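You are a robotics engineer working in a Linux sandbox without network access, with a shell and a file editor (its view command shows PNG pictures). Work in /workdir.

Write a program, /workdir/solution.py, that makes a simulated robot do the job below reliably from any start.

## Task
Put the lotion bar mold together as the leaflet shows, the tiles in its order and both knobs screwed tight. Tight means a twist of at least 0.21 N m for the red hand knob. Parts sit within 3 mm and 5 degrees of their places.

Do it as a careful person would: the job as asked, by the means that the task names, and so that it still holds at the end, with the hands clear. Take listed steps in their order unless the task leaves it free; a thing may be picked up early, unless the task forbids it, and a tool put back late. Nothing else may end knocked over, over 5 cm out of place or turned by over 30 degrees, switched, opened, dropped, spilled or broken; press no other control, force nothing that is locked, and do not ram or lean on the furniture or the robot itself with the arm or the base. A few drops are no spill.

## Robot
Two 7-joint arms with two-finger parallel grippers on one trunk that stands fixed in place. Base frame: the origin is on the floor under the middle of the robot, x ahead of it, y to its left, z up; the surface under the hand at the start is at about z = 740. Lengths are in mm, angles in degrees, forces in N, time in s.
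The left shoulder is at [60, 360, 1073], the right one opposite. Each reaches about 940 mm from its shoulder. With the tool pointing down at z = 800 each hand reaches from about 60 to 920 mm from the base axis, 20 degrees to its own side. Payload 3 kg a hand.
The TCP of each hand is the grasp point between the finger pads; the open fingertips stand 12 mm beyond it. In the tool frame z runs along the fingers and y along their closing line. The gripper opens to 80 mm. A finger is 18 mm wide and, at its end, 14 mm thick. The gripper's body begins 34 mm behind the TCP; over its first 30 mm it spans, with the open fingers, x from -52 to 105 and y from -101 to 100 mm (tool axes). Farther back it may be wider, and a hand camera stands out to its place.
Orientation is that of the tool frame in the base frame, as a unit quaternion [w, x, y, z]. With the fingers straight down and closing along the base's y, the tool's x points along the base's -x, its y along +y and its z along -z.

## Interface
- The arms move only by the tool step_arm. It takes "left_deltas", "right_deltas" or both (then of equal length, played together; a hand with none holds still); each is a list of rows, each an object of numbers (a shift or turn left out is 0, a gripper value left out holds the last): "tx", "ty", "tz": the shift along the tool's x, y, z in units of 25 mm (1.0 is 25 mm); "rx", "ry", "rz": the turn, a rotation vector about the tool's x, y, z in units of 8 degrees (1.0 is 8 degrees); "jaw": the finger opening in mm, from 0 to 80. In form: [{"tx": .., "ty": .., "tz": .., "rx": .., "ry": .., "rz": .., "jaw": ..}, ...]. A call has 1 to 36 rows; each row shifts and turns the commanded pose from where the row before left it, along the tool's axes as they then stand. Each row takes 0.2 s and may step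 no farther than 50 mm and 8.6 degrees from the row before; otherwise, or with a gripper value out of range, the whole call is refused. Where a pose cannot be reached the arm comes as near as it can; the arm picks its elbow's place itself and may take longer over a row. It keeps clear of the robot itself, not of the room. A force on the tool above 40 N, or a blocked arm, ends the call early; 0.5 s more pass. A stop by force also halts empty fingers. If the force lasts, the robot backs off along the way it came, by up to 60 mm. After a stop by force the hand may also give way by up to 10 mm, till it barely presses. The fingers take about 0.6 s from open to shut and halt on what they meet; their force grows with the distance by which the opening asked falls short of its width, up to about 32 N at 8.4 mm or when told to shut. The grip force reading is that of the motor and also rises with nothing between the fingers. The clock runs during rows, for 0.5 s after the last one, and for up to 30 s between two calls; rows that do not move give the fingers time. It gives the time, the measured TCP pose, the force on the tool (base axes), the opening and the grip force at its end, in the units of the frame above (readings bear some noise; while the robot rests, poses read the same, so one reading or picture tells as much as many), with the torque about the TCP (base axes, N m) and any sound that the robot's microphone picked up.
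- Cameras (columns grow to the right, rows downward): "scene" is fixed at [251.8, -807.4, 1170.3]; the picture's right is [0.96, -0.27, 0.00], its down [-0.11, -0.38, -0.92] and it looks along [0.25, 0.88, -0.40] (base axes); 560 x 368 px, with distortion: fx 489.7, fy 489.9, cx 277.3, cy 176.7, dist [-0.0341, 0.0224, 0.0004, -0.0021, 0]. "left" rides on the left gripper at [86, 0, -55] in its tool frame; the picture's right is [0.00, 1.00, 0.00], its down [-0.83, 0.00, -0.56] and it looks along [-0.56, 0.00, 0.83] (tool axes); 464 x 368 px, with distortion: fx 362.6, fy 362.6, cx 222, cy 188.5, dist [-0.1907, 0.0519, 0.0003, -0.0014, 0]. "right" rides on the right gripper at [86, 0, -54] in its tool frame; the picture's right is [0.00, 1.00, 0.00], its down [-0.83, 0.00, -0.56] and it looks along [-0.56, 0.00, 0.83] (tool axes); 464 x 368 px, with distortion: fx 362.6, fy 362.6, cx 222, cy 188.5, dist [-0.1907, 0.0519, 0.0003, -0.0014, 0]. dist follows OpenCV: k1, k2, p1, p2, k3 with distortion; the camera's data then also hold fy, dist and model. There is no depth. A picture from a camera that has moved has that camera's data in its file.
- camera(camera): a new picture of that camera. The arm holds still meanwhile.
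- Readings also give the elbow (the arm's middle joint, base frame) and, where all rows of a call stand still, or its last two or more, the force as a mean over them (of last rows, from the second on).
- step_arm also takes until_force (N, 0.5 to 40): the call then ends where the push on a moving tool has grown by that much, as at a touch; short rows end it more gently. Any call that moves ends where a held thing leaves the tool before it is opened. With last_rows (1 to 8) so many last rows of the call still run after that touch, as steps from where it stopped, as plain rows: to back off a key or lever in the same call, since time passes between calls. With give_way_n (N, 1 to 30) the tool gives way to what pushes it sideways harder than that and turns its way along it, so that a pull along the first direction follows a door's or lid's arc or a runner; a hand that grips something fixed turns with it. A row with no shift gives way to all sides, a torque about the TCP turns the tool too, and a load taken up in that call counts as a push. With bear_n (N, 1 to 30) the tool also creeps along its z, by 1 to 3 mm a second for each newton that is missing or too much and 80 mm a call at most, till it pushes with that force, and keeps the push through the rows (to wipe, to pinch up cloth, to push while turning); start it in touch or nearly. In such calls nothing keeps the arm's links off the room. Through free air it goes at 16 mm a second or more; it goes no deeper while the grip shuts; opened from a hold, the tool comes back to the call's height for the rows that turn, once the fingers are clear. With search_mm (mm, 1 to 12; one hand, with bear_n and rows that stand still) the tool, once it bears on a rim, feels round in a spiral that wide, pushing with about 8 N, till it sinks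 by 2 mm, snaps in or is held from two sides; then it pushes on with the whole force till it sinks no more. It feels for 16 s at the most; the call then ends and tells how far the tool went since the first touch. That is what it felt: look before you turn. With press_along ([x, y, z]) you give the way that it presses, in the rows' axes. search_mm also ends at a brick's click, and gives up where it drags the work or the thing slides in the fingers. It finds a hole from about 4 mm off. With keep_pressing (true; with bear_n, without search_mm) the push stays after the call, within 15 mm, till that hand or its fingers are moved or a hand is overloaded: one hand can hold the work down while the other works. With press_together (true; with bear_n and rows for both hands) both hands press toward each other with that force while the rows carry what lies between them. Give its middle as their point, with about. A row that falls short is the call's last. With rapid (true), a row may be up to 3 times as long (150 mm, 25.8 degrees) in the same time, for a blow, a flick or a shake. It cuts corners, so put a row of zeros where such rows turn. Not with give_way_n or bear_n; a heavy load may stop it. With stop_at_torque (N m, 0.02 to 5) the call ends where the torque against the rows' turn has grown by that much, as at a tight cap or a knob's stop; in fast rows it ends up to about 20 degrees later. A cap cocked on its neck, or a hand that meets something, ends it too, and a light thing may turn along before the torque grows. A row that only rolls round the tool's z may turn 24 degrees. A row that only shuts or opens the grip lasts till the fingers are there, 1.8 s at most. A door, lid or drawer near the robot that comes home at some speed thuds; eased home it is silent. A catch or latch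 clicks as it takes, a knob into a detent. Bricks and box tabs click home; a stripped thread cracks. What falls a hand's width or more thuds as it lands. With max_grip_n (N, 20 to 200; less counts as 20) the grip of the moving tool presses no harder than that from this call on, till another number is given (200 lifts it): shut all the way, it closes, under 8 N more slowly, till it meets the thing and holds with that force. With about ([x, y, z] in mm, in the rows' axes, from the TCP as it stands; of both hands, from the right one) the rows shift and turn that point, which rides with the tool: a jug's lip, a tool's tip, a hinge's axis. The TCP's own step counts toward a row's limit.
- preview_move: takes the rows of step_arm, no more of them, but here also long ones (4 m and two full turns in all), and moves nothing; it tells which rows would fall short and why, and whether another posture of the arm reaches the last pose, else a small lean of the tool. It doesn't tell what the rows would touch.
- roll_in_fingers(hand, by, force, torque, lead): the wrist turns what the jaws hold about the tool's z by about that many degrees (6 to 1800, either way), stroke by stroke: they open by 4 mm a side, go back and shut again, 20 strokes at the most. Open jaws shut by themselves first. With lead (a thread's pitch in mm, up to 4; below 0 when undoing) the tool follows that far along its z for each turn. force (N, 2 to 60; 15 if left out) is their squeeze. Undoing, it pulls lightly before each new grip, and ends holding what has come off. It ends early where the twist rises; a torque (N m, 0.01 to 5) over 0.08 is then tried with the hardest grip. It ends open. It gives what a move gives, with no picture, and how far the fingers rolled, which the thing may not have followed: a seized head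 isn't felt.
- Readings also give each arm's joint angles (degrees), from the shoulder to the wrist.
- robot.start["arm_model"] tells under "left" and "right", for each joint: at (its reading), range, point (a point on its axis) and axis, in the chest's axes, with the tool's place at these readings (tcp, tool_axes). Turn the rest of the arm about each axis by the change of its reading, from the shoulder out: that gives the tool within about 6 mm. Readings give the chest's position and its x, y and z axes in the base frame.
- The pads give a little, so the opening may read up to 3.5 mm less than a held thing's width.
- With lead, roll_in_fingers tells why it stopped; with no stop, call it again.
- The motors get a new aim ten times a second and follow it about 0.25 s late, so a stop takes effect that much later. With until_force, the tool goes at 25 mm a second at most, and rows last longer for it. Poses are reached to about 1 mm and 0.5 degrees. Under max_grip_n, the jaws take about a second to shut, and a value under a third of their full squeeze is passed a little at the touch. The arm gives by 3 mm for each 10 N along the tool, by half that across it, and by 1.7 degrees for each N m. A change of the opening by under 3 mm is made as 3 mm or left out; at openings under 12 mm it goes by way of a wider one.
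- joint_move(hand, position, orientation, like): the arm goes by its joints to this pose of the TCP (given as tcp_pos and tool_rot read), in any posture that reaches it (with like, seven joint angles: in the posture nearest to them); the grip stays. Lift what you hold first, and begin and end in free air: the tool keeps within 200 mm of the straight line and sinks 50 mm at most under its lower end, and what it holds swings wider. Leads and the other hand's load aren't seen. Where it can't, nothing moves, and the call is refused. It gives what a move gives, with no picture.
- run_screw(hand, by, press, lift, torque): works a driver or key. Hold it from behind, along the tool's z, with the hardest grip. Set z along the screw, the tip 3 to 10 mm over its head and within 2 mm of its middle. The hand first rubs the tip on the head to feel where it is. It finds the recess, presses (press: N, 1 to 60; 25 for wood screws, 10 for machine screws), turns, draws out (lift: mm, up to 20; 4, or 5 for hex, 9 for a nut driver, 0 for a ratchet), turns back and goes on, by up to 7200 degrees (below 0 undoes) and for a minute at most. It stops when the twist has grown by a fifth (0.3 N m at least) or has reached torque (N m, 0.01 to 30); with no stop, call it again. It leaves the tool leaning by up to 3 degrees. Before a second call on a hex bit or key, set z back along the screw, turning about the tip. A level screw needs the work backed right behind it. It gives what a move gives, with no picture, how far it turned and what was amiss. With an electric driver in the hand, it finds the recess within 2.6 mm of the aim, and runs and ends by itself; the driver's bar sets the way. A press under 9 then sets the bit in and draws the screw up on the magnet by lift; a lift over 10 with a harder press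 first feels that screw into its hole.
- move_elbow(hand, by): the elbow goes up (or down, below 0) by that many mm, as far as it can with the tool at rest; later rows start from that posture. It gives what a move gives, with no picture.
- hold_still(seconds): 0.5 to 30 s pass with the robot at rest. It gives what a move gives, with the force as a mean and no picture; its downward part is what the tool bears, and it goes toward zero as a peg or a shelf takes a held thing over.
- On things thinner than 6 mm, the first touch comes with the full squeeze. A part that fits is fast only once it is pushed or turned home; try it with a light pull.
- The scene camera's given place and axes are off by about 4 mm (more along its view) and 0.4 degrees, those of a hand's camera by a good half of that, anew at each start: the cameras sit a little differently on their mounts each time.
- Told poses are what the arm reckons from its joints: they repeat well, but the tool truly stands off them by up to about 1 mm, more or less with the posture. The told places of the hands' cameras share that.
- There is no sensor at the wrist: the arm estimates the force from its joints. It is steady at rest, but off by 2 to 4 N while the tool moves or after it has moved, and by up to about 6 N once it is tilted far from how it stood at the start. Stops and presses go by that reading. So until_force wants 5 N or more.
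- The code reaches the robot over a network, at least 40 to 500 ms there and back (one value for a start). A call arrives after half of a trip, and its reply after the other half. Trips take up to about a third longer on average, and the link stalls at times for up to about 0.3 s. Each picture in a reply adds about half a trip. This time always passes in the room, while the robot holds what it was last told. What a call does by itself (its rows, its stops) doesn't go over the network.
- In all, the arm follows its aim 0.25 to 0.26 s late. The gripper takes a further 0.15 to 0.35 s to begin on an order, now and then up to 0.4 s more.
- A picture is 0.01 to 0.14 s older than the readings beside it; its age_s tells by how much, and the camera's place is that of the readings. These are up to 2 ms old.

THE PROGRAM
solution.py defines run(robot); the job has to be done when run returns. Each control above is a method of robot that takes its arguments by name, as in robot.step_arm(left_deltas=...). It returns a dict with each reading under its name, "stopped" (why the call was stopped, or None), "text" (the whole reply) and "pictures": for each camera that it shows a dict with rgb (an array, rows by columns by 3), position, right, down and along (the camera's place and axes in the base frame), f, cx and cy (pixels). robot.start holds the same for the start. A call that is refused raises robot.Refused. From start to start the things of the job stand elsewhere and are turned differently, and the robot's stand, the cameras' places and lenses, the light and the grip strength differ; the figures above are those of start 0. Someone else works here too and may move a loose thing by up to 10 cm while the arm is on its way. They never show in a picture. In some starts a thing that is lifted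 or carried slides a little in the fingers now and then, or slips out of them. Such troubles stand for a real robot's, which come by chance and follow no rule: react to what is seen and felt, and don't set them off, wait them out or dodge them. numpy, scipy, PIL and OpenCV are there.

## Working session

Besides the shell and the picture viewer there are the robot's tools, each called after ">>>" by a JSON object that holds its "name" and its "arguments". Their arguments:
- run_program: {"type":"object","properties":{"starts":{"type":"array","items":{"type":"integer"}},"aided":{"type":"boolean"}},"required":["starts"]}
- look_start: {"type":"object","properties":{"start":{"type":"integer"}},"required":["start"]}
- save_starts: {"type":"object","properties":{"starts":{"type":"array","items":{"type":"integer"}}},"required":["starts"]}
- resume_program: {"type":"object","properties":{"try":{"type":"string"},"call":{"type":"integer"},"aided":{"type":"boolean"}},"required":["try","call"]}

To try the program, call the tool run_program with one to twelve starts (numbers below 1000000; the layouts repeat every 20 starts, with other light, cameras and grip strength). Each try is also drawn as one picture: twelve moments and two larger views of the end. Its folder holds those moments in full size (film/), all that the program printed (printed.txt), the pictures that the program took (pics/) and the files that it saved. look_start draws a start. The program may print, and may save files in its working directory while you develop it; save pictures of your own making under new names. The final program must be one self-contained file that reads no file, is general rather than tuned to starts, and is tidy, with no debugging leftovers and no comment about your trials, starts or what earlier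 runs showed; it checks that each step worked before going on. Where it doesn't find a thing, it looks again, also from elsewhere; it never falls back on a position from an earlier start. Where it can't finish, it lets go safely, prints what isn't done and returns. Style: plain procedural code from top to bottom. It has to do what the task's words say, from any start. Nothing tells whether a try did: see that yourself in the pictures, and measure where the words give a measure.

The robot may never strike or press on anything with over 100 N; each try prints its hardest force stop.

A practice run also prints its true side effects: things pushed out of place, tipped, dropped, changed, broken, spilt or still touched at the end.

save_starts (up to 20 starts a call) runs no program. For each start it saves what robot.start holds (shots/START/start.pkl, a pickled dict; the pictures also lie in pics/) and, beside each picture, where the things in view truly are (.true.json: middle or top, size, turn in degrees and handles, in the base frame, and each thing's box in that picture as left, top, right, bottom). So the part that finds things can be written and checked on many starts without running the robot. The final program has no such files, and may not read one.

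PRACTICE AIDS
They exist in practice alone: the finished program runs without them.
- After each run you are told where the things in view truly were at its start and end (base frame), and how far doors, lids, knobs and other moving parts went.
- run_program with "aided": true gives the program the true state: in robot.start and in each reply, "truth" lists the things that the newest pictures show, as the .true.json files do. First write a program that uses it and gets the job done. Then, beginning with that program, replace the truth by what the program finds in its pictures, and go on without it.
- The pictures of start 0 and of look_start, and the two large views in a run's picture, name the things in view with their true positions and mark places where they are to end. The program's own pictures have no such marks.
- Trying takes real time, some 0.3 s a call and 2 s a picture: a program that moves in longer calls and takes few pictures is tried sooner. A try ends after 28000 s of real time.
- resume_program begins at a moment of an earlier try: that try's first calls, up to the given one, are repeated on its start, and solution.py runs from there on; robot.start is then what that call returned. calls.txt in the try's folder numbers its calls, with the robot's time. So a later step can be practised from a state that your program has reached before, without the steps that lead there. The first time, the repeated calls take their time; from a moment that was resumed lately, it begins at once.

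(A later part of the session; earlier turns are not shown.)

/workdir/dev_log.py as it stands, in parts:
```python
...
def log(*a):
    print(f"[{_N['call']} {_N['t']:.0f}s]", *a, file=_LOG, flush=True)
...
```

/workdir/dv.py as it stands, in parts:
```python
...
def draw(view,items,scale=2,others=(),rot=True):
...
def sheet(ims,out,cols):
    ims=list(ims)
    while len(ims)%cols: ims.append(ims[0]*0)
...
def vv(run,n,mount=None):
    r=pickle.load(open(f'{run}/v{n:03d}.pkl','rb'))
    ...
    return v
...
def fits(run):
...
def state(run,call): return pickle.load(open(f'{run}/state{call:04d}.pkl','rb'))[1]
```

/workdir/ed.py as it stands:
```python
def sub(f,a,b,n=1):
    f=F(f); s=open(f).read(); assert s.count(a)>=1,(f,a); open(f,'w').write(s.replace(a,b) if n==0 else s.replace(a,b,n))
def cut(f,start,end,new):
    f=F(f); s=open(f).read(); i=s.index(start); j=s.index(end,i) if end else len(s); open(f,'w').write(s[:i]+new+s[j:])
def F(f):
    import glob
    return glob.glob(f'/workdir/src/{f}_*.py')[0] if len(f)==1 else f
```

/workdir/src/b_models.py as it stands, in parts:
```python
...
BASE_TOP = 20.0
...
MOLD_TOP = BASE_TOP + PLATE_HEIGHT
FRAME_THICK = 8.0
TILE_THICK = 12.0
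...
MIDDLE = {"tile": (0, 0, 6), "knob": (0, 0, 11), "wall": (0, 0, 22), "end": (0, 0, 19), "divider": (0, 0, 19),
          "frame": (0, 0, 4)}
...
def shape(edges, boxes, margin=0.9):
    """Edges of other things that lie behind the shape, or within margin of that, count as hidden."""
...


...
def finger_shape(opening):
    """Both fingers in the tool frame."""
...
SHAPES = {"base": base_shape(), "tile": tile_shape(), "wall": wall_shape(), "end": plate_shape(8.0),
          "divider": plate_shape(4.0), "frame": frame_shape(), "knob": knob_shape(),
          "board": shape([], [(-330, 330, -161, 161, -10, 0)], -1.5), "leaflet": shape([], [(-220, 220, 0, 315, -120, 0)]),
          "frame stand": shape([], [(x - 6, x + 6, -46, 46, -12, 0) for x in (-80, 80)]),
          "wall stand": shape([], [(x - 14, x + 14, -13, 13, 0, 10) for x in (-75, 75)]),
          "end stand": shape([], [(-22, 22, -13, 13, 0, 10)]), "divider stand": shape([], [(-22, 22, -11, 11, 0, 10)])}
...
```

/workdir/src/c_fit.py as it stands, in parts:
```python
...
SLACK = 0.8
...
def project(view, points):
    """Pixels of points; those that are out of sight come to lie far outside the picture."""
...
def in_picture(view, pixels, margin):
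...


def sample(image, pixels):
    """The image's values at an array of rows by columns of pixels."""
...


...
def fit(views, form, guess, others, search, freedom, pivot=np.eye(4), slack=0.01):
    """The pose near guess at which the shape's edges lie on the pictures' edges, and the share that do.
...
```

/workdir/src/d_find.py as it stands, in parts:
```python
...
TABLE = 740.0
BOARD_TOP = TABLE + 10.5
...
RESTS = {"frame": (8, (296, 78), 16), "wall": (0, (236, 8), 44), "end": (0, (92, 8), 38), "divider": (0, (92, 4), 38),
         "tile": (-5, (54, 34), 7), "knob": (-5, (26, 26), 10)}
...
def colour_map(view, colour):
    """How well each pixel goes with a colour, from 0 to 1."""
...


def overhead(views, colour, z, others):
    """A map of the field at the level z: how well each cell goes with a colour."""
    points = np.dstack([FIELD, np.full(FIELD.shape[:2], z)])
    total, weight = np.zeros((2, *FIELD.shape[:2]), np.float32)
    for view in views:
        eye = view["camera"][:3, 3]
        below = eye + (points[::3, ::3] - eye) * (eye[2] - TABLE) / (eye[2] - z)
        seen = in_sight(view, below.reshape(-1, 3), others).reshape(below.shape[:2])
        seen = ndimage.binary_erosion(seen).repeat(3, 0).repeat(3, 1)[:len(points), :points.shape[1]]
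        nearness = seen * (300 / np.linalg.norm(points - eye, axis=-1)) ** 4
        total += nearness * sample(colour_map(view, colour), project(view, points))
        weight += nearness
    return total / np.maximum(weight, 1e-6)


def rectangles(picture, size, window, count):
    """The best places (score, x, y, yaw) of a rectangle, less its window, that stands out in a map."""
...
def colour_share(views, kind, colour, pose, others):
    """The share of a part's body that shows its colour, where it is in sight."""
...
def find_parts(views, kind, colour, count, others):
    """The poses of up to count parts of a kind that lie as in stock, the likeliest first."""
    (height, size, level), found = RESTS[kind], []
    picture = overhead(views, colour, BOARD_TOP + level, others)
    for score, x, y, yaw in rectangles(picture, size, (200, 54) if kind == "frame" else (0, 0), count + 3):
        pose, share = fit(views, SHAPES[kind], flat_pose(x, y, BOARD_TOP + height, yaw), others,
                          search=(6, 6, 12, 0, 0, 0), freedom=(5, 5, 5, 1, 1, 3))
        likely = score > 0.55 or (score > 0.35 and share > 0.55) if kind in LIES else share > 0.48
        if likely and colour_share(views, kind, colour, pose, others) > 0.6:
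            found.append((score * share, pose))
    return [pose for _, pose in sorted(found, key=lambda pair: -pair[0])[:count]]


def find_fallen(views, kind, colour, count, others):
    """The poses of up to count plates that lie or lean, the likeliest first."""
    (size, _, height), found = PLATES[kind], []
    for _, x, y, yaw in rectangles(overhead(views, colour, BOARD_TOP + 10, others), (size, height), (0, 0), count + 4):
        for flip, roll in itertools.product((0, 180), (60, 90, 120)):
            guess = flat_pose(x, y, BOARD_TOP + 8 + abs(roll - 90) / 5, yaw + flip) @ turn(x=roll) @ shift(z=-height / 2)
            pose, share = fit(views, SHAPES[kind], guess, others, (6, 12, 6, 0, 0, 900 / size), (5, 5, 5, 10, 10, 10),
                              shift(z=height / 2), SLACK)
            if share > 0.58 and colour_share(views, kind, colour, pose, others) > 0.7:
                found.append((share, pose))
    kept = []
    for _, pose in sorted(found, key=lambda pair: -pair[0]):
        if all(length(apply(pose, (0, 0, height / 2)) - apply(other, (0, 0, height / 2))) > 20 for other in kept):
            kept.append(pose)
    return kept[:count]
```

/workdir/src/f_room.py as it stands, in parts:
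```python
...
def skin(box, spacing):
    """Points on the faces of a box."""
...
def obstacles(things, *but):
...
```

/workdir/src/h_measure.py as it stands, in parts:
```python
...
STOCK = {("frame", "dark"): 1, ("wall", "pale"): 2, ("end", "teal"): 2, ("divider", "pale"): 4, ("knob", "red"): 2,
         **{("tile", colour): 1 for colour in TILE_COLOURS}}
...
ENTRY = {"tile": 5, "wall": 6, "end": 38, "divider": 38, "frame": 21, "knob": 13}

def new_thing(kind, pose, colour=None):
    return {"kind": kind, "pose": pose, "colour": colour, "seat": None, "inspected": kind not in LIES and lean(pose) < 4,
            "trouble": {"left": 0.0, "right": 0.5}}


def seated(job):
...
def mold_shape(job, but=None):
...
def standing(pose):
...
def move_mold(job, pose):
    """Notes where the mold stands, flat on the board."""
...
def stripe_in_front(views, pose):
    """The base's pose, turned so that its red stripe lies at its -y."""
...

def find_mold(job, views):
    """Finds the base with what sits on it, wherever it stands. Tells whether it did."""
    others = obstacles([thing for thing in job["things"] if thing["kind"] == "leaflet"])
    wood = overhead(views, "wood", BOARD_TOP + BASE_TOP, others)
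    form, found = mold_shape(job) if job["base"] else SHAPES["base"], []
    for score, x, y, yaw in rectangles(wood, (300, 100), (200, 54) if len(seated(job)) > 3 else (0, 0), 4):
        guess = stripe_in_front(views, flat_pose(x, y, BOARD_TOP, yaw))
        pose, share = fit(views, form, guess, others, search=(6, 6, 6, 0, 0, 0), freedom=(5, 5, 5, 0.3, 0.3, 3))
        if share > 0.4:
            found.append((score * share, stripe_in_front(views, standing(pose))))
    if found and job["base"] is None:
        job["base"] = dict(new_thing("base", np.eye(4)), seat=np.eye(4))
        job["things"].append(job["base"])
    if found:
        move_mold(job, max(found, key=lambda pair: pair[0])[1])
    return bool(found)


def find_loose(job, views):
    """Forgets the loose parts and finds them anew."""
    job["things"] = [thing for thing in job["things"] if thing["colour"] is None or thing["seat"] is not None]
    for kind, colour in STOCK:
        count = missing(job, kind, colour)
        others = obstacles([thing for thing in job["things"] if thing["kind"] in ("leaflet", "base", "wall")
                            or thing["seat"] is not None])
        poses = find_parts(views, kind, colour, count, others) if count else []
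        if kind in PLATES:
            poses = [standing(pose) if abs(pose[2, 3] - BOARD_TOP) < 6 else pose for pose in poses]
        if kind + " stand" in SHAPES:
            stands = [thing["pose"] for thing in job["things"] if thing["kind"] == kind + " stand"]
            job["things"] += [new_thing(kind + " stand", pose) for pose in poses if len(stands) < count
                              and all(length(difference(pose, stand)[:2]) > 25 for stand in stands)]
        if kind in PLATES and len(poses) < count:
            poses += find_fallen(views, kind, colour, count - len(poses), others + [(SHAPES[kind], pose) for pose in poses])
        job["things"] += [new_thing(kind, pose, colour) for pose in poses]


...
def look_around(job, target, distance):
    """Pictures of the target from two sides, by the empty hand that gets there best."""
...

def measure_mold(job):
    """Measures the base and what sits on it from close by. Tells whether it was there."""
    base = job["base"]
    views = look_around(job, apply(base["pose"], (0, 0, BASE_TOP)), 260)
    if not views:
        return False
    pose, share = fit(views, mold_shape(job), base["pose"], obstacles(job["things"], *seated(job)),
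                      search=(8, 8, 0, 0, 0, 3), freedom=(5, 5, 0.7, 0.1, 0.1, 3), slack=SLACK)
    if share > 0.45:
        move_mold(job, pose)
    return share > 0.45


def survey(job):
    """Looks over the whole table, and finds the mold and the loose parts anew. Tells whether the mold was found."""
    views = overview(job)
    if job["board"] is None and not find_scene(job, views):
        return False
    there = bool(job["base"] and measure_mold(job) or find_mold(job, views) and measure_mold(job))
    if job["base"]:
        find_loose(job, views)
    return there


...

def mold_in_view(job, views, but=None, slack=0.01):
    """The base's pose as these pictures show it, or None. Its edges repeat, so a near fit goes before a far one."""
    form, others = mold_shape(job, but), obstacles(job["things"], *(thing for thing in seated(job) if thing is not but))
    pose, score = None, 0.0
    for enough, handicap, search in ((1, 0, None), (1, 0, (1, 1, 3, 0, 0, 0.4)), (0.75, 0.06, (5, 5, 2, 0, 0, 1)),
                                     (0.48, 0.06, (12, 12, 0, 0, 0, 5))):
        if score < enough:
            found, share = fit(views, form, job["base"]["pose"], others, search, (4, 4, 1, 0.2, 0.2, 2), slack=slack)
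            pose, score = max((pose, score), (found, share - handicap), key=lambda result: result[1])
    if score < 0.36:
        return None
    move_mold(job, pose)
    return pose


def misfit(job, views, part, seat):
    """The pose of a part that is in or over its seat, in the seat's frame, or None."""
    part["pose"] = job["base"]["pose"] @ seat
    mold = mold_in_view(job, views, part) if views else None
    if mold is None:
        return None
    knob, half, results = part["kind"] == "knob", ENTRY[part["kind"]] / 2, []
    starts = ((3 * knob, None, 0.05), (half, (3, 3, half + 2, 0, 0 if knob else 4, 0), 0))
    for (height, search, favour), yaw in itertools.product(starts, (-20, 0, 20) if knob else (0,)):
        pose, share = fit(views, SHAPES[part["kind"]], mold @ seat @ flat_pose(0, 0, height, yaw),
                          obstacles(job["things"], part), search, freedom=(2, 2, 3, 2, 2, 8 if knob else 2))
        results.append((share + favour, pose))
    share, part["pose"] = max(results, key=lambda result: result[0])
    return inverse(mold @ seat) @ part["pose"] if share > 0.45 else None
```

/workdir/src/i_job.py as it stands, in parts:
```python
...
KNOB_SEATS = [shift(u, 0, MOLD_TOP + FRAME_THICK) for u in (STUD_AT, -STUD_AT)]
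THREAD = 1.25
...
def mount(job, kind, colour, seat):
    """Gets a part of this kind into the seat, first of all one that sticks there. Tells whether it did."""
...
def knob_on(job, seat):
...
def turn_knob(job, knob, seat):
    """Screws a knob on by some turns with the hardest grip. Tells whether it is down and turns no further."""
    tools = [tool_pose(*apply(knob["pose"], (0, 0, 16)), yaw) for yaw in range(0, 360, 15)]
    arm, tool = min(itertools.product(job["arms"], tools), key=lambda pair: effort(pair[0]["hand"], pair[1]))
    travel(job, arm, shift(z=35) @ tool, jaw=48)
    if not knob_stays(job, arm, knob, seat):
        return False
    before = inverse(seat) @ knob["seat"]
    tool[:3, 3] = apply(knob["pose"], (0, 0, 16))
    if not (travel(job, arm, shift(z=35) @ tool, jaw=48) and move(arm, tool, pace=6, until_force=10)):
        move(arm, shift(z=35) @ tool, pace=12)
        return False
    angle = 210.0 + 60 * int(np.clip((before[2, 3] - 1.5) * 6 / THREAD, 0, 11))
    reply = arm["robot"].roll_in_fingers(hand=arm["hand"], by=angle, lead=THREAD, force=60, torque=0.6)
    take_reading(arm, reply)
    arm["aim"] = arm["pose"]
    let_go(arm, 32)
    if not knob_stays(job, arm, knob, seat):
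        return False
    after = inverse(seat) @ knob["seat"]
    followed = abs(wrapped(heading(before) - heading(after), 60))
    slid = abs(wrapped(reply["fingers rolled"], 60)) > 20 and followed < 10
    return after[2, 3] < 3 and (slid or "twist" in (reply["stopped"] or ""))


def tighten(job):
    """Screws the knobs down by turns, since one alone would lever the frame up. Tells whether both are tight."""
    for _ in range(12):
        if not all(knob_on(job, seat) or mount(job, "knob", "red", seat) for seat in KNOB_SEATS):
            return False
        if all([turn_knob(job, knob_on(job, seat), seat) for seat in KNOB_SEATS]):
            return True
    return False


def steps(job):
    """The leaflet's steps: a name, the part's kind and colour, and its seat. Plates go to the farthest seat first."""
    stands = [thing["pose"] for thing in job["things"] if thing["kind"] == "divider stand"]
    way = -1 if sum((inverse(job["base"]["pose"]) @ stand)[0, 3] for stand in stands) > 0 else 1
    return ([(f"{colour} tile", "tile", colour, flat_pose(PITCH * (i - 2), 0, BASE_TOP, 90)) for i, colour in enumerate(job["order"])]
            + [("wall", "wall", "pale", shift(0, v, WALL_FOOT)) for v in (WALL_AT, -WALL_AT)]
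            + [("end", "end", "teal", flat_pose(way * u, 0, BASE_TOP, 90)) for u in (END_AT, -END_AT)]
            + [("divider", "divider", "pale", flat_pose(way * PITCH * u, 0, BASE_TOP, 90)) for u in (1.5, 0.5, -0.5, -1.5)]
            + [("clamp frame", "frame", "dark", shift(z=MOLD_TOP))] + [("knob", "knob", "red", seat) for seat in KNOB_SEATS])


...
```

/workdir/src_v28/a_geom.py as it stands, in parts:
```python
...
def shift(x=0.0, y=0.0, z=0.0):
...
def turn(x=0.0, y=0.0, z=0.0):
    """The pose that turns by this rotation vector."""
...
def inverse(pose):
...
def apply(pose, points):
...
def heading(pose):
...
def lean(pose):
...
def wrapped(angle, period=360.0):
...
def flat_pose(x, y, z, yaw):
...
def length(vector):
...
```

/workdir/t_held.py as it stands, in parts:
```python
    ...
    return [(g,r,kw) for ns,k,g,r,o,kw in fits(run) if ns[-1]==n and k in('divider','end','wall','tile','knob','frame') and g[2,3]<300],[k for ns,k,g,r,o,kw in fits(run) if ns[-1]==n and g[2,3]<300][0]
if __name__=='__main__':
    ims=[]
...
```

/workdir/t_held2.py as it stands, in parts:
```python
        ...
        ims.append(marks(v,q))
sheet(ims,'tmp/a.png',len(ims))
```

```bash
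cd /workdir && python - <<'E'
from ed import *
cut('h','def mold_in_view(',None,'''def misfit(job, views, part, seat):
    """The pose of a part that is in or over its seat, in the seat's frame, or None."""
    part["pose"] = job["base"]["pose"] @ seat
    mold = mold_in_view(job, views, part)
    if mold is None:
        return None
    form, others, half = SHAPES[part["kind"]], obstacles(job["things"], part), ENTRY[part["kind"]] / 2
    if part["kind"] == "knob":
        freedom = (2, 2, 3, 2, 2, 8)
        pose, _ = max((fit(views, form, mold @ seat @ flat_pose(0, 0, 5, yaw), others, (3, 3, 6, 0, 0, 0), freedom)
                       for yaw in range(-24, 25, 12)), key=lambda result: result[1])
        part["pose"], share = fit(views, form, pose, others, (0.5, 0.5, 0.5, 0, 0, 8), freedom)
    else:
        freedom = (2, 2, 3, 2, 2, 2)
        home, share = fit(views, form, mold @ seat, others, None, freedom)
        part["pose"], share = max((home, share + 0.05), fit(views, form, mold @ seat @ shift(z=half), others,
                                                            (3, 3, half + 2, 0, 4, 0), freedom), key=lambda result: result[1])
    return inverse(mold @ seat) @ part["pose"] if share > 0.45 else None
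''')
cut('h','def measure_mold(','def survey(','''def mold_in_view(job, views, but=None, slack=0.01):
    """The base's pose as these pictures show it, or None. Its edges repeat, so a near fit goes before a far one."""
    form, others = mold_shape(job, but), obstacles(job["things"], *(thing for thing in seated(job) if thing is not but))
    pose, score, freedom = None, 0.0, (4, 4, 1, 0.2, 0.2, 2)
    for enough, handicap, search in MOLD_SEARCHES:
        if views and score < enough:
            found, share = fit(views, form, job["base"]["pose"], others, search, freedom, slack=slack)
            if handicap > 0.06:
                found, share = fit(views, form, found, others, (5, 5, 0, 0, 0, 2), freedom, slack=slack)
            pose, score = max((pose, score), (found, share - handicap), key=lambda result: result[1])
    if score < 0.36:
        return None
    move_mold(job, pose)
    return pose


def measure_mold(job):
    """Measures the base and what sits on it from close by. Tells whether it was there."""
    return mold_in_view(job, look_around(job, apply(job["base"]["pose"], (0, 0, BASE_TOP)), 260), slack=SLACK) is not None


''')
sub('h','''

def new_thing(''','''# while the mold's fit is poorer than the first figure, a search of that handicap and width follows
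MOLD_SEARCHES = ((1, 0, None), (1, 0, (1, 1, 3, 0, 0, 0.4)), (0.75, 0.06, (5, 5, 2, 0, 0, 1)),
                 (0.55, 0.07, (12, 12, 0, 0, 0, 5)), (0.52, 0.1, (28, 28, 0, 0, 0, 10)))


def new_thing(''')
sub('h','''    there = bool(job["base"] and measure_mold(job) or find_mold(job, views) and measure_mold(job))
    if job["base"]:
        find_loose(job, views)
    return there
''','''    find_mold(job, views)
    if job["base"] is None:
        return False
    there = measure_mold(job)
    find_loose(job, views)
    return there
''')
cut('h','def find_mold(','def find_loose(','''def find_mold(job, views):
    """Finds the base with what sits on it, wherever it stands."""
    others = obstacles([thing for thing in job["things"] if thing["kind"] == "leaflet"])
    if any(thing["kind"] == "frame" for thing in seated(job)):
        places = rectangles(overhead(views, "dark", BOARD_TOP + MOLD_TOP + FRAME_THICK, others), (296, 78), WINDOW, 4)
    else:
        wood = overhead(views, "wood", BOARD_TOP + BASE_TOP, others)
        places = rectangles(wood, (300, 100), WINDOW if len(seated(job)) > 3 else (0, 0), 4)
    form, found = mold_shape(job) if job["base"] else SHAPES["base"], []
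    for score, x, y, yaw in places:
        guess = stripe_in_front(views, flat_pose(x, y, BOARD_TOP, yaw))
        pose, share = fit(views, form, guess, others, search=(6, 6, 6, 0, 0, 0), freedom=(5, 5, 5, 0.3, 0.3, 3))
        if share > 0.4:
            found.append((score * share, stripe_in_front(views, standing(pose))))
    if found and job["base"] is None:
        job["base"] = dict(new_thing("base", np.eye(4)), seat=np.eye(4))
        job["things"].append(job["base"])
    if found:
        move_mold(job, max(found, key=lambda pair: pair[0])[1])


''')
sub('d','(200, 54) if kind','WINDOW if kind')
sub('b','FRAME_THICK = 8.0','FRAME_THICK, WINDOW = 8.0, (200, 54)')
sub('i','''(before[2, 3] - 1.5) * 6 / THREAD''','''(before[2, 3] - 2) * 6 / THREAD''')
sub('i','''    followed = abs(wrapped(heading(before) - heading(after), 60))
    slid = abs(wrapped(reply["fingers rolled"], 60)) > 20 and followed < 10
    return after[2, 3] < 3 and (slid or "twist" in (reply["stopped"] or ""))
''','''    tried = abs(wrapped(reply["fingers rolled"], 60)) > 20 or "twist" in (reply["stopped"] or "")
    return tried and after[2, 3] < 3 and abs(wrapped(heading(before) - heading(after), 60)) < 10
''')
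cut('i','def tighten(','def steps(','''def tighten(job):
    """Screws the knobs down by turns, since one alone would lever the frame up. Tells whether both are tight."""
    tight = 0
    for seat in 14 * KNOB_SEATS:
        if not (knob_on(job, seat) or mount(job, "knob", "red", seat)):
            break
        tight = tight + 1 if turn_knob(job, knob_on(job, seat), seat) else 0
        if tight == 2:
            break
    return tight == 2


''')
E
cat > t_85.py <<'E'
from dv import *
run='runs/030_start85'; job=state(run,607)
F=fits(run)
g=[f[2] for f in F if f[0]==[141] and f[1]=='mold'][0]
print('truth',509,47,-99)
for ns in ([141],[142,143],[156,157],[140]):
    move_mold(job,g); t=time.time(); p=mold_in_view(job,[vv(run,n) for n in ns]); print(ns,None if p is None else (p[:3,3].round(1),heading(p)),time.time()-t)
move_mold(job,g); t=time.time(); find_mold(job,[vv(run,n) for n in range(146,156)]); print(job['base']['pose'][:3,3],heading(job['base']['pose']),time.time()-t)
E
python t_85.py
```

```text
truth 509 47 -99
[141] (array([509. ,  47.8, 750.6]), np.float64(-98.51549090273585)) 2.250391721725464
[142, 143] (array([508.4,  47.3, 750.2]), np.float64(-98.7991146199401)) 6.990875720977783
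[156, 157] (array([508.7,  47.2, 750. ]), np.float64(-98.858135760632)) 10.002447366714478
[140] (array([512.2,  69.8, 749.8]), np.float64(-95.5596737155176)) 0.9276254177093506
[509.86  47.08 750.5 ] -98.5558108862409 9.257304668426514
```

```bash
cd /workdir && for r in runs/02[034]_* runs/030_* runs/029_*; do awk -v r=$r '/MOUNT/{m=$4" "$5} /CHOOSE/{m=$7" "$6} /held thing left/{match($0,/row [0-9]+/); s=substr($0,RSTART,RLENGTH); c=$1; getline; print r, c, m, s, $4,$5,$6,$7,$8,$9, prev} {if ($0 ~ / move /) prev=$5" "$6" "$7" "$8}' $r/log.txt; done | sed 's/runs\///' | cut -c1-130
```

```text
020_start42 [138 wall pale row 5 l [422.7 89.9 811.6] miss [ [422.7 89.8 786.6] miss
020_start42 [197 end teal row 5 r [ 457.3 -139.2 805. ] [ 457.3 -139.2 780.
023_start49 [303 end teal row 4 r [525.4 118. 848.5] miss [ [ 632.8 -208.2 803.4]
023_start50 [151 tile orange row 4 l [567. -97.1 807.6] miss [-74.38 [489.4 318. 792.8] miss
023_start50 [230 end teal row 5 r [ 469.5 -248.2 805.4] miss [ 469.4 -248.4 780.2]
023_start53 [154 tile orange row 5 l [502.1 -94.2 801.4] miss [ [508.3 307.3 789.8] miss
023_start53 [365 divider pale row 8 r [503.2 -74. 849.1] miss [ [ 441.9 -257.6 804.1]
024_start68 [333 divider pale row 8 r [507.4 68. 872.3] miss [ [ 448.8 -155. 804.4]
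024_start71 [247 end teal row 4 r [ 531.6 -150.2 873.4] miss [ 413.4 -278.4 805.2]
024_start78 [307 divider pale row 5 r [ 541.4 -230.3 804.4] miss [ 541.3 -230.4 779.5]
024_start79 [122 tile green row 6 l [567.6 -43.9 823.9] miss [ [658.9 196.4 789.2] miss
030_start82 [80 tile purple row 5 l [596.3 364.9 790.3] miss [-0.39 [596.2 364.7 765.3] miss
030_start82 [119 tile green row 5 l [697.1 292.3 790.4] miss [ [697.1 292.3 765.5] miss
030_start82 [247 wall pale row 5 l [469.5 89.4 810.4] miss [ [469.5 89.2 785.3] miss
030_start84 [53 tile yellow row 5 l [512.2 244.6 790.7] miss [ [512.3 244.5 765.6] miss
030_start87 [222 end teal row 4 l [643.9 240.8 871.9] miss [ [555.9 -91. 803.7] miss
030_start90 [181 wall pale row 4 l [596.2 -14.9 839.9] miss [-113.38 [472.8 -19.4 809.6] miss
030_start90 [277 end teal row 13 r [575.8 86.4 872.8] miss [ [ 468.3 -249.6 804.5]
029_start1000 [249 tile pink row 5 l [448.4 292. 785.8] miss [ [448.4 292. 760.7] miss
029_start1005 [56 tile yellow row 7 l [508.9 140.9 826.2] miss [-17.97 [481.8 281.2 789.5] miss
029_start1005 [150 tile green row 5 l [637.3 262.6 789.8] miss [-0.12 [637.4 262.5 764.8] miss
```

```bash
cd /workdir
python -c "import cv2; print(cv2.__version__)"; for r in runs/029_*; do echo $r $(grep -cE "FOUND " $r/log.txt) $(ls $r/state* | tail -1); done; python - <<'E'
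from dv import *
import re
for run in sorted(glob.glob('runs/029_*'))+['runs/030_start90','runs/024_start68','runs/023_start53']:
    L=open(run+'/log.txt').read().splitlines(); n=0; seen=set(); last=None
    for l in L:
        if ' look ' in l:
            n=int(l.split()[-1])
        if 'MOUNT' in l: last=l
        if ' swing ' in l: pass
        if '] FOUND ' in l:
            # overview = 10 consecutive views from above z 1000
            ns=[m for m in range(max(0,n-15),n+1) if vv(run,m)['tool'][2,3]>1030][-10:]
            T={}
            for m in ns:
                for t in (vv(run,m)['truth'] or []):
                    if any(k in t['name'] for k in('wall','end','divider')): T[tuple(np.round(t['centre']))]=t
            odd=[(t['name'][-4:],np.round(t['centre']).astype(int).tolist()) for t in T.values() if not any(abs(t['centre'][2]-z)<0.8 for z in (772,769,786,789))]
            key=(last,str(odd))
            if key not in seen and (odd or not T and n>15) : print(run[5:],ns[0],last,odd)
            seen.add(key)
E
```

```text
4.12.0
runs/029_start1000 19 runs/029_start1000/state0640.pkl
runs/029_start1001 5 runs/029_start1001/state0687.pkl
runs/029_start1002 13 runs/029_start1002/state0195.pkl
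runs/029_start1003 14 runs/029_start1003/state0267.pkl
runs/029_start1004 3 runs/029_start1004/state0192.pkl
runs/029_start1005 11 runs/029_start1005/state1035.pkl
runs/029_start1006 13 runs/029_start1006/state0181.pkl
runs/029_start1007 15 runs/029_start1007/state0352.pkl
029_start1000 119 [375 625s] MOUNT wall pale [('wall', [402, -56, 766])]
029_start1000 141 [461 769s] MOUNT wall pale [('wall', [400, -55, 766])]
029_start1000 165 [563 948s] MOUNT end teal [(' end', [646, -296, 762])]
029_start1000 185 [640 1083s] MOUNT end teal [(' end', [646, -296, 762])]
029_start1002 61 [195 330s] MOUNT wall pale [('wall', [455, 88, 771])]
029_start1002 237 [195 330s] MOUNT wall pale [('wall', [454, 88, 771])]
029_start1003 60 [189 286s] MOUNT wall pale [('wall', [438, 38, 758])]
029_start1003 82 [267 404s] MOUNT wall pale [('wall', [421, 42, 744])]
029_start1004 64 [192 283s] MOUNT tile pink []
029_start1005 150 [531 985s] MOUNT divider pale [('ider', [535, -157, 763])]
029_start1005 167 [531 985s] MOUNT divider pale [('ider', [564, 266, 752])]
029_start1006 58 [181 299s] MOUNT wall pale [('wall', [536, -35, 771])]
029_start1007 86 [276 472s] MOUNT wall pale [('wall', [533, 138, 766])]
029_start1007 108 [352 590s] MOUNT wall pale [('wall', [537, 143, 766])]
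030_start90 54 [170 350s] MOUNT wall pale []
030_start90 80 [265 532s] MOUNT end teal []
024_start68 97 [320 571s] MOUNT divider pale []
024_start68 113 [395 702s] MOUNT divider pale []
023_start53 47 [141 256s] MOUNT tile orange []
023_start53 105 [356 671s] MOUNT divider pale []
023_start53 130 [464 880s] MOUNT divider pale []
```

```bash
cd /workdir && cat > t_quad.py <<'E'
from dv import *
CASES=[('029_start1000',119,'wall'),('029_start1000',165,'end'),('029_start1002',61,'wall'),('029_start1003',60,'wall'),('029_start1003',82,'wall'),('029_start1005',150,'divider'),('029_start1005',167,'divider'),('029_start1006',58,'wall'),('029_start1007',86,'wall'),('029_start1007',108,'wall'),('030_start90',80,'end'),('024_start68',97,'divider'),('023_start53',105,'divider')]
def patches(view, colour):
    """Corners of the four-sided patches of a colour that have no edge in them."""
    image = np.log(cv2.GaussianBlur(view["rgb"], (0, 0), 1.0) + 25)
    slope = np.sqrt(sum((cv2.Sobel(image, -1, *order) ** 2).mean(-1) for order in ((1, 0), (0, 1)))) / 8
    found = []
    for limit in (0.009, 0.016, 0.03):
        mask = cv2.morphologyEx(np.uint8((slope < limit) & (colour_map(view, colour) > 0)), cv2.MORPH_OPEN, np.ones((2, 2)))
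        count, labels, stats, _ = cv2.connectedComponentsWithStats(mask, connectivity=4)
        for i in np.nonzero(stats[1:, cv2.CC_STAT_AREA] > 300)[0] + 1:
            patch = cv2.dilate(np.uint8(labels == i), np.ones((5, 5)))
            hull = cv2.convexHull(cv2.findNonZero(patch))
            if len(hull) < 4: continue
            corners = cv2.approxPolyN(hull, 4).reshape(-1, 2).astype(float)
            if len(corners)==4 and patch.sum() > 0.7 * cv2.contourArea(np.float32(corners)) and in_picture(view, corners, 3).all():
                found.append(corners)
    return found
if __name__=='__main__':
    ims=[]
    for ci in map(int,sys.argv[1:]):
        run,n,kind=CASES[ci]; run='runs/'+run
        views=[vv(run,m) for m in range(n,n+10)]
        for v in views:
            im=draw(v,[],1,rot=False)
            for q in patches(v,'teal' if kind=='end' else 'pale'): cv2.polylines(im,[np.int32(q)],True,(0,255,0),1)
            ims.append(cv2.rotate(im,cv2.ROTATE_180))
    sheet(ims,'tmp/a.png',4)
E
python t_quad.py 2
```

```text
(no output)
```

View /workdir/tmp/a.png

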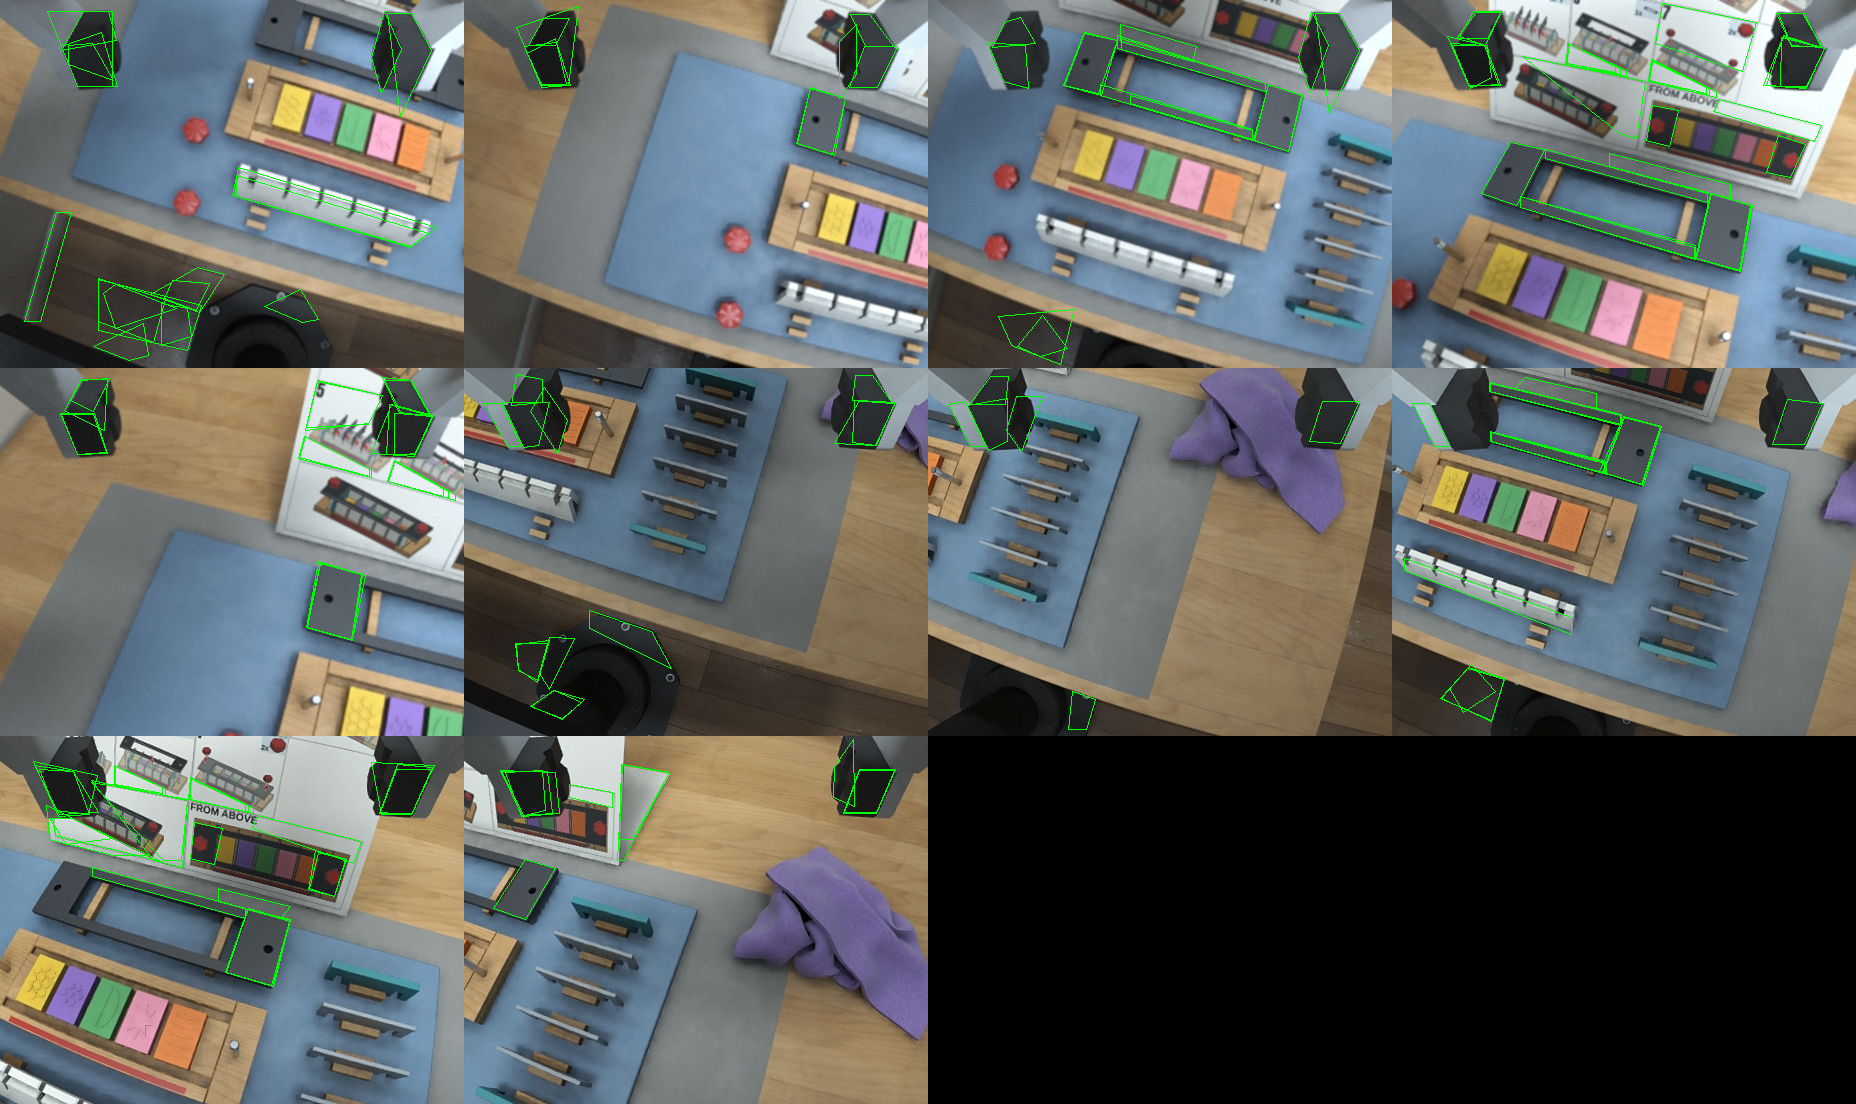

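```bash
cd /workdir && rm t_quad.py && python - <<'E'
from ed import *
sub('d','''def overhead(views, colour, z, others):
    """A map of the field at the level z: how well each cell goes with a colour."""
''','''def overhead(views, colour, z, others, pictures=None):
    """A map of the field at the level z: how well each cell goes with a colour, or what these pictures show there."""
''')
sub('d','''    for view in views:
        eye = view["camera"][:3, 3]
        below''','''    for view, picture in zip(views, pictures or [colour_map(view, colour) for view in views]):
        eye = view["camera"][:3, 3]
        below''')
sub('d','''sample(colour_map(view, colour), project(view, points))
        weight''','''sample(picture, project(view, points))
        weight''')
cut('d','def find_fallen(',None,'''def silhouette(view, others):
    """The pixels that the (shape, pose) pairs cover."""
    drawn = np.zeros(view["rgb"].shape[:2], np.uint8)
    for form, pose in others:
        for box in form["boxes"]:
            pixels = project(view, apply(pose, skin(box + (-1, 1), 40)))
            cv2.fillConvexPoly(drawn, cv2.convexHull(np.int32(pixels)), 1)
    return drawn > 0


def clues(view, colour, things):
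    """A picture that is 1 where a colour shows for no known reason, 0 where it may have one, and below 0 elsewhere."""
    alike = ("pale", "dark") if colour in ("pale", "dark") else (colour,)
    known = obstacles([thing for thing in things if thing["colour"] in alike or thing["kind"] == "leaflet"])
    explained = silhouette(view, known + [(finger_shape(view["opening"]), view["tool"])])
    shown, value = colour_map(view, colour) > 0, view["hsv"][..., 2]
    mat = shown & ~explained & ~silhouette(view, obstacles([thing for thing in things if thing["kind"] == "board"]))
    if colour == "pale" and mat.any():
        explained |= mat & (value < 1.2 * np.percentile(value[mat], 70))
    return cv2.GaussianBlur(np.float32(np.where(shown, ~explained, -0.5)), (0, 0), 1.0)


def box_faces(kind):
    """Points on the faces of the box round a part, from its middle, and the outward area that each stands for."""
    size, points, areas = np.ptp(SHAPES[kind]["points"], axis=0), [], []
    for axis, side in itertools.product(np.eye(3), (-1, 1)):
        counts = np.where(axis, 1, np.minimum(np.ceil(size / 8), 14)).astype(int)
        grid = np.stack(np.meshgrid(*[(np.arange(n) + 0.5) / n - 0.5 for n in counts]), -1).reshape(-1, 3)
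        points.append((grid + side * axis / 2) * size)
        areas.append(np.tile(side * axis * size.prod() / (size @ axis) / len(grid), (len(grid), 1)))
    return np.vstack(points), np.vstack(areas)


def covering(views, pictures, kind, guess, spread):
    """The pose at which a part's outline best covers the clues, by random search round guess, and the area gained."""
    points, areas = box_faces(kind)
    random = np.random.default_rng(0)
    places, turns = apply(guess, [MIDDLE[kind]] * 8), Rotation.from_matrix([guess[:3, :3]] * 8)
    for size in 0.8 ** np.arange(13):
        steps = random.normal(size=(200, 6)) * spread * size * (np.arange(200) >= 8)[:, None]
        parents = np.arange(200) % 8
        places = places[parents] + steps[:, :3]
        turns = turns[parents] * Rotation.from_rotvec(steps[:, 3:], degrees=True)
        spots, outward = (np.einsum("nij,kj->nki", turns.as_matrix(), vectors) for vectors in (points, areas))
        spots, gains = spots + places[:, None], np.zeros(200)
        for view, picture in zip(views, pictures):
            sight, pixels = view["camera"][:3, 3] - spots, project(view, spots)
            seen = np.maximum((sight * outward).sum(-1), 0) / np.linalg.norm(sight, axis=-1) * in_picture(view, pixels, 0)
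            gains += (seen * sample(picture, pixels)).sum(1)
        gains -= 100 * len(views) * np.maximum(TABLE - spots[..., 2].min(1), 0)
        best = np.argsort(-gains)[:8]
        places, turns = places[best], turns[best]
    pose = shift(*places[0])
    pose[:3, :3] = turns[0].as_matrix()
    return pose @ inverse(shift(*MIDDLE[kind])), gains.max() / len(views)


def fallen_pose(views, things, kind, colour, guess, spread):
    """The pose round guess of a part that lies or leans anyhow, and how well its edges fit."""
    middle, results = shift(*MIDDLE[kind]), [(guess, 0.0)]
    views = [view for view in views if in_picture(view, project(view, (guess @ middle)[None, :3, 3]), 0)]
    pictures, size = [clues(view, colour, things) for view in views], np.ptp(SHAPES[kind]["points"][:, 0])
    spreads = np.array([spread, spread, spread, 20, 120 * spread / size, 120 * spread / size])
    for roll in range(0, 180, 45) if views else ():
        rough, _ = covering(views, pictures, kind, guess @ middle @ turn(x=roll) @ inverse(middle), spreads)
        for flip in (0, 180):
            pose, share = fit(views, SHAPES[kind], rough @ middle @ turn(x=flip) @ inverse(middle), obstacles(things),
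                              (3, 3, 3, 8, 0, 0), (4, 4, 4, 10, 10, 10), middle, SLACK)
            results.append((pose, share * colour_share(views, kind, colour, pose, obstacles(things))))
    return max(results, key=lambda result: result[1])


def find_fallen(views, things, kind, colour):
    """The pose of a part that lies or leans somewhere, or None."""
    pictures, size, results = [np.maximum(clues(view, colour, things), 0) for view in views], RESTS[kind][1][0], []
    places = [(*place, level) for level in (BOARD_TOP + 12, BOARD_TOP + 45)
              for place in rectangles(overhead(views, colour, level, (), pictures), (size, 30), (0, 0), 2)]
    for _, x, y, yaw, level in sorted(places, reverse=True)[:3]:
        results.append(fallen_pose(views, things, kind, colour, flat_pose(x, y, level - MIDDLE[kind][2], yaw), 10))
    pose, share = max(results, key=lambda result: result[1], default=(None, 0))
    return pose if share > 0.45 else None


''')
E
cat > t_fall.py <<'E'
from dv import *
for f in ('/workdir/src/d_find.py',): exec(compile(open(f).read(),f,'exec'))
CASES=[('029_start1000',119,'wall',375),('029_start1000',165,'end',563),('029_start1002',61,'wall',195),('029_start1003',60,'wall',189),('029_start1003',82,'wall',267),('029_start1005',150,'divider',531),('029_start1005',167,'divider',531),('029_start1006',58,'wall',181),('029_start1007',86,'wall',276),('029_start1007',108,'wall',352),('030_start90',80,'end',265),('024_start68',97,'divider',320),('023_start53',105,'divider',356)]
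def case(ci):
    run,n,kind,call=CASES[ci]; run='runs/'+run; views=[vv(run,m) for m in range(n,n+10)]; colour='teal' if kind=='end' else 'pale'
    job=state(run,call); things=[t for t in job['things'] if not (t['kind']==kind and t['seat'] is None)]
    cnt=STOCK[kind,colour]-sum(t['kind']==kind for t in things)
    oth=obstacles([t for t in things if t['kind'] in('leaflet','base','wall') or t['seat'] is not None])
    things+= [new_thing(kind,p,colour) for p in find_parts(views,kind,colour,cnt,oth)]
    return run,views,things,kind,colour
if __name__=='__main__':
    ims=[]
    for ci in map(int,sys.argv[2:]):
        run,views,things,kind,colour=case(ci)
        _fp=fallen_pose; res=[]
        def fallen_pose(*a):
            r=_fp(*a); res.append(r); return r
        t=time.time(); p=find_fallen(views,things,kind,colour); fallen_pose=_fp
        T={tuple(np.round(t_['centre']).astype(int).tolist()) for v in views for t_ in (v['truth'] or []) if kind in t_['name'] and not any(abs(t_['centre'][2]-z)<0.8 for z in (772,769,786,789))}
        print(ci,run[5:],kind,sum(t_['kind']==kind for t_ in things),T,[(apply(q,MIDDLE[kind]).round().astype(int).tolist(),round(lean(q)),round(float(s),2)) for q,s in res],round(time.time()-t),flush=True)
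        if not res: continue
        p=max(res,key=lambda r:r[1])[0]; c=apply(p,MIDDLE[kind])
        vs=sorted(views,key=lambda v:length(project(v,c[None])[0]-v['centre']))[:2]
        for v in vs:
            q=project(v,c[None])[0]; h=130 if kind=='wall' else 65; sc=195/h
            im=draw(v,[(SHAPES[kind],p)],sc,obstacles(things),rot=False)
            ims.append(cv2.rotate(cv2.getRectSubPix(im,(390,300),tuple(map(float,q*sc))),cv2.ROTATE_180))
    sheet(ims,sys.argv[1],4)
E
(python t_fall.py tmp/a.png 0 1 2 3 4 5 > tmp/p1.txt 2>&1 & python t_fall.py tmp/b.png 6 7 8 9 10 11 12 > tmp/p2.txt 2>&1; wait); cat tmp/p1.txt tmp/p2.txt; python -c "
import cv2,numpy as np
cv2.imwrite('tmp/a.png',np.vstack([cv2.imread('tmp/a.png'),cv2.imread('tmp/b.png')]))"
```

```text
0 029_start1000 wall 1 {(402, -56, 766)} [([399, -53, 760], 83, 0.59), ([399, -54, 760], 83, 0.59), ([340, 49, 759], 44, 0.28)] 12
1 029_start1000 end 1 {(646, -296, 762)} [([646, -295, 750], 75, 0.55), ([646, -294, 757], 111, 0.7), ([646, -294, 757], 111, 0.71)] 7
2 029_start1002 wall 1 {(455, 88, 771)} [([457, 90, 758], 136, 0.28), ([457, 92, 762], 40, 0.36), ([389, 125, 756], 47, 0.25)] 10
3 029_start1003 wall 1 {(438, 38, 758)} [([437, 37, 758], 92, 0.71), ([437, 37, 757], 88, 0.68), ([444, 161, 748], 83, 0.34)] 13
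4 029_start1003 wall 1 {(421, 42, 744)} [([420, 41, 747], 91, 0.74), ([420, 41, 747], 91, 0.75), ([420, 41, 747], 92, 0.74)] 16
5 029_start1005 divider 3 {(535, -157, 763)} [([537, -157, 764], 91, 0.9), ([537, -156, 763], 90, 0.88), ([341, -29, 747], 61, 0.34)] 7
6 029_start1005 divider 3 {(564, 266, 752)} [([565, 266, 752], 92, 0.83), ([565, 266, 753], 95, 0.83), ([681, 233, 750], 53, 0.42)] 9
7 029_start1006 wall 1 {(536, -35, 771)} [([536, -31, 755], 53, 0.3), ([536, -31, 757], 145, 0.58), ([440, 95, 757], 46, 0.38)] 12
8 029_start1007 wall 1 {(533, 138, 766)} [([534, 140, 758], 99, 0.56), ([533, 138, 764], 106, 0.68), ([484, 345, 760], 28, 0.44)] 15
9 029_start1007 wall 1 {(537, 143, 766)} [([535, 146, 750], 88, 0.38), ([536, 145, 754], 105, 0.42), ([824, -112, 772], 176, 0.43)] 12
10 030_start90 end 1 set() [([545, 25, 803], 85, 0.82), ([545, 25, 803], 85, 0.82), ([546, 25, 800], 87, 0.53)] 11
11 024_start68 divider 3 set() [([464, -121, 763], 91, 0.84), ([464, -121, 763], 91, 0.85), ([338, 160, 748], 122, 0.28)] 8
12 023_start53 divider 3 set() [([429, -222, 762], 93, 0.89), ([429, -222, 762], 91, 0.89), ([429, -222, 762], 92, 0.89)] 6
```

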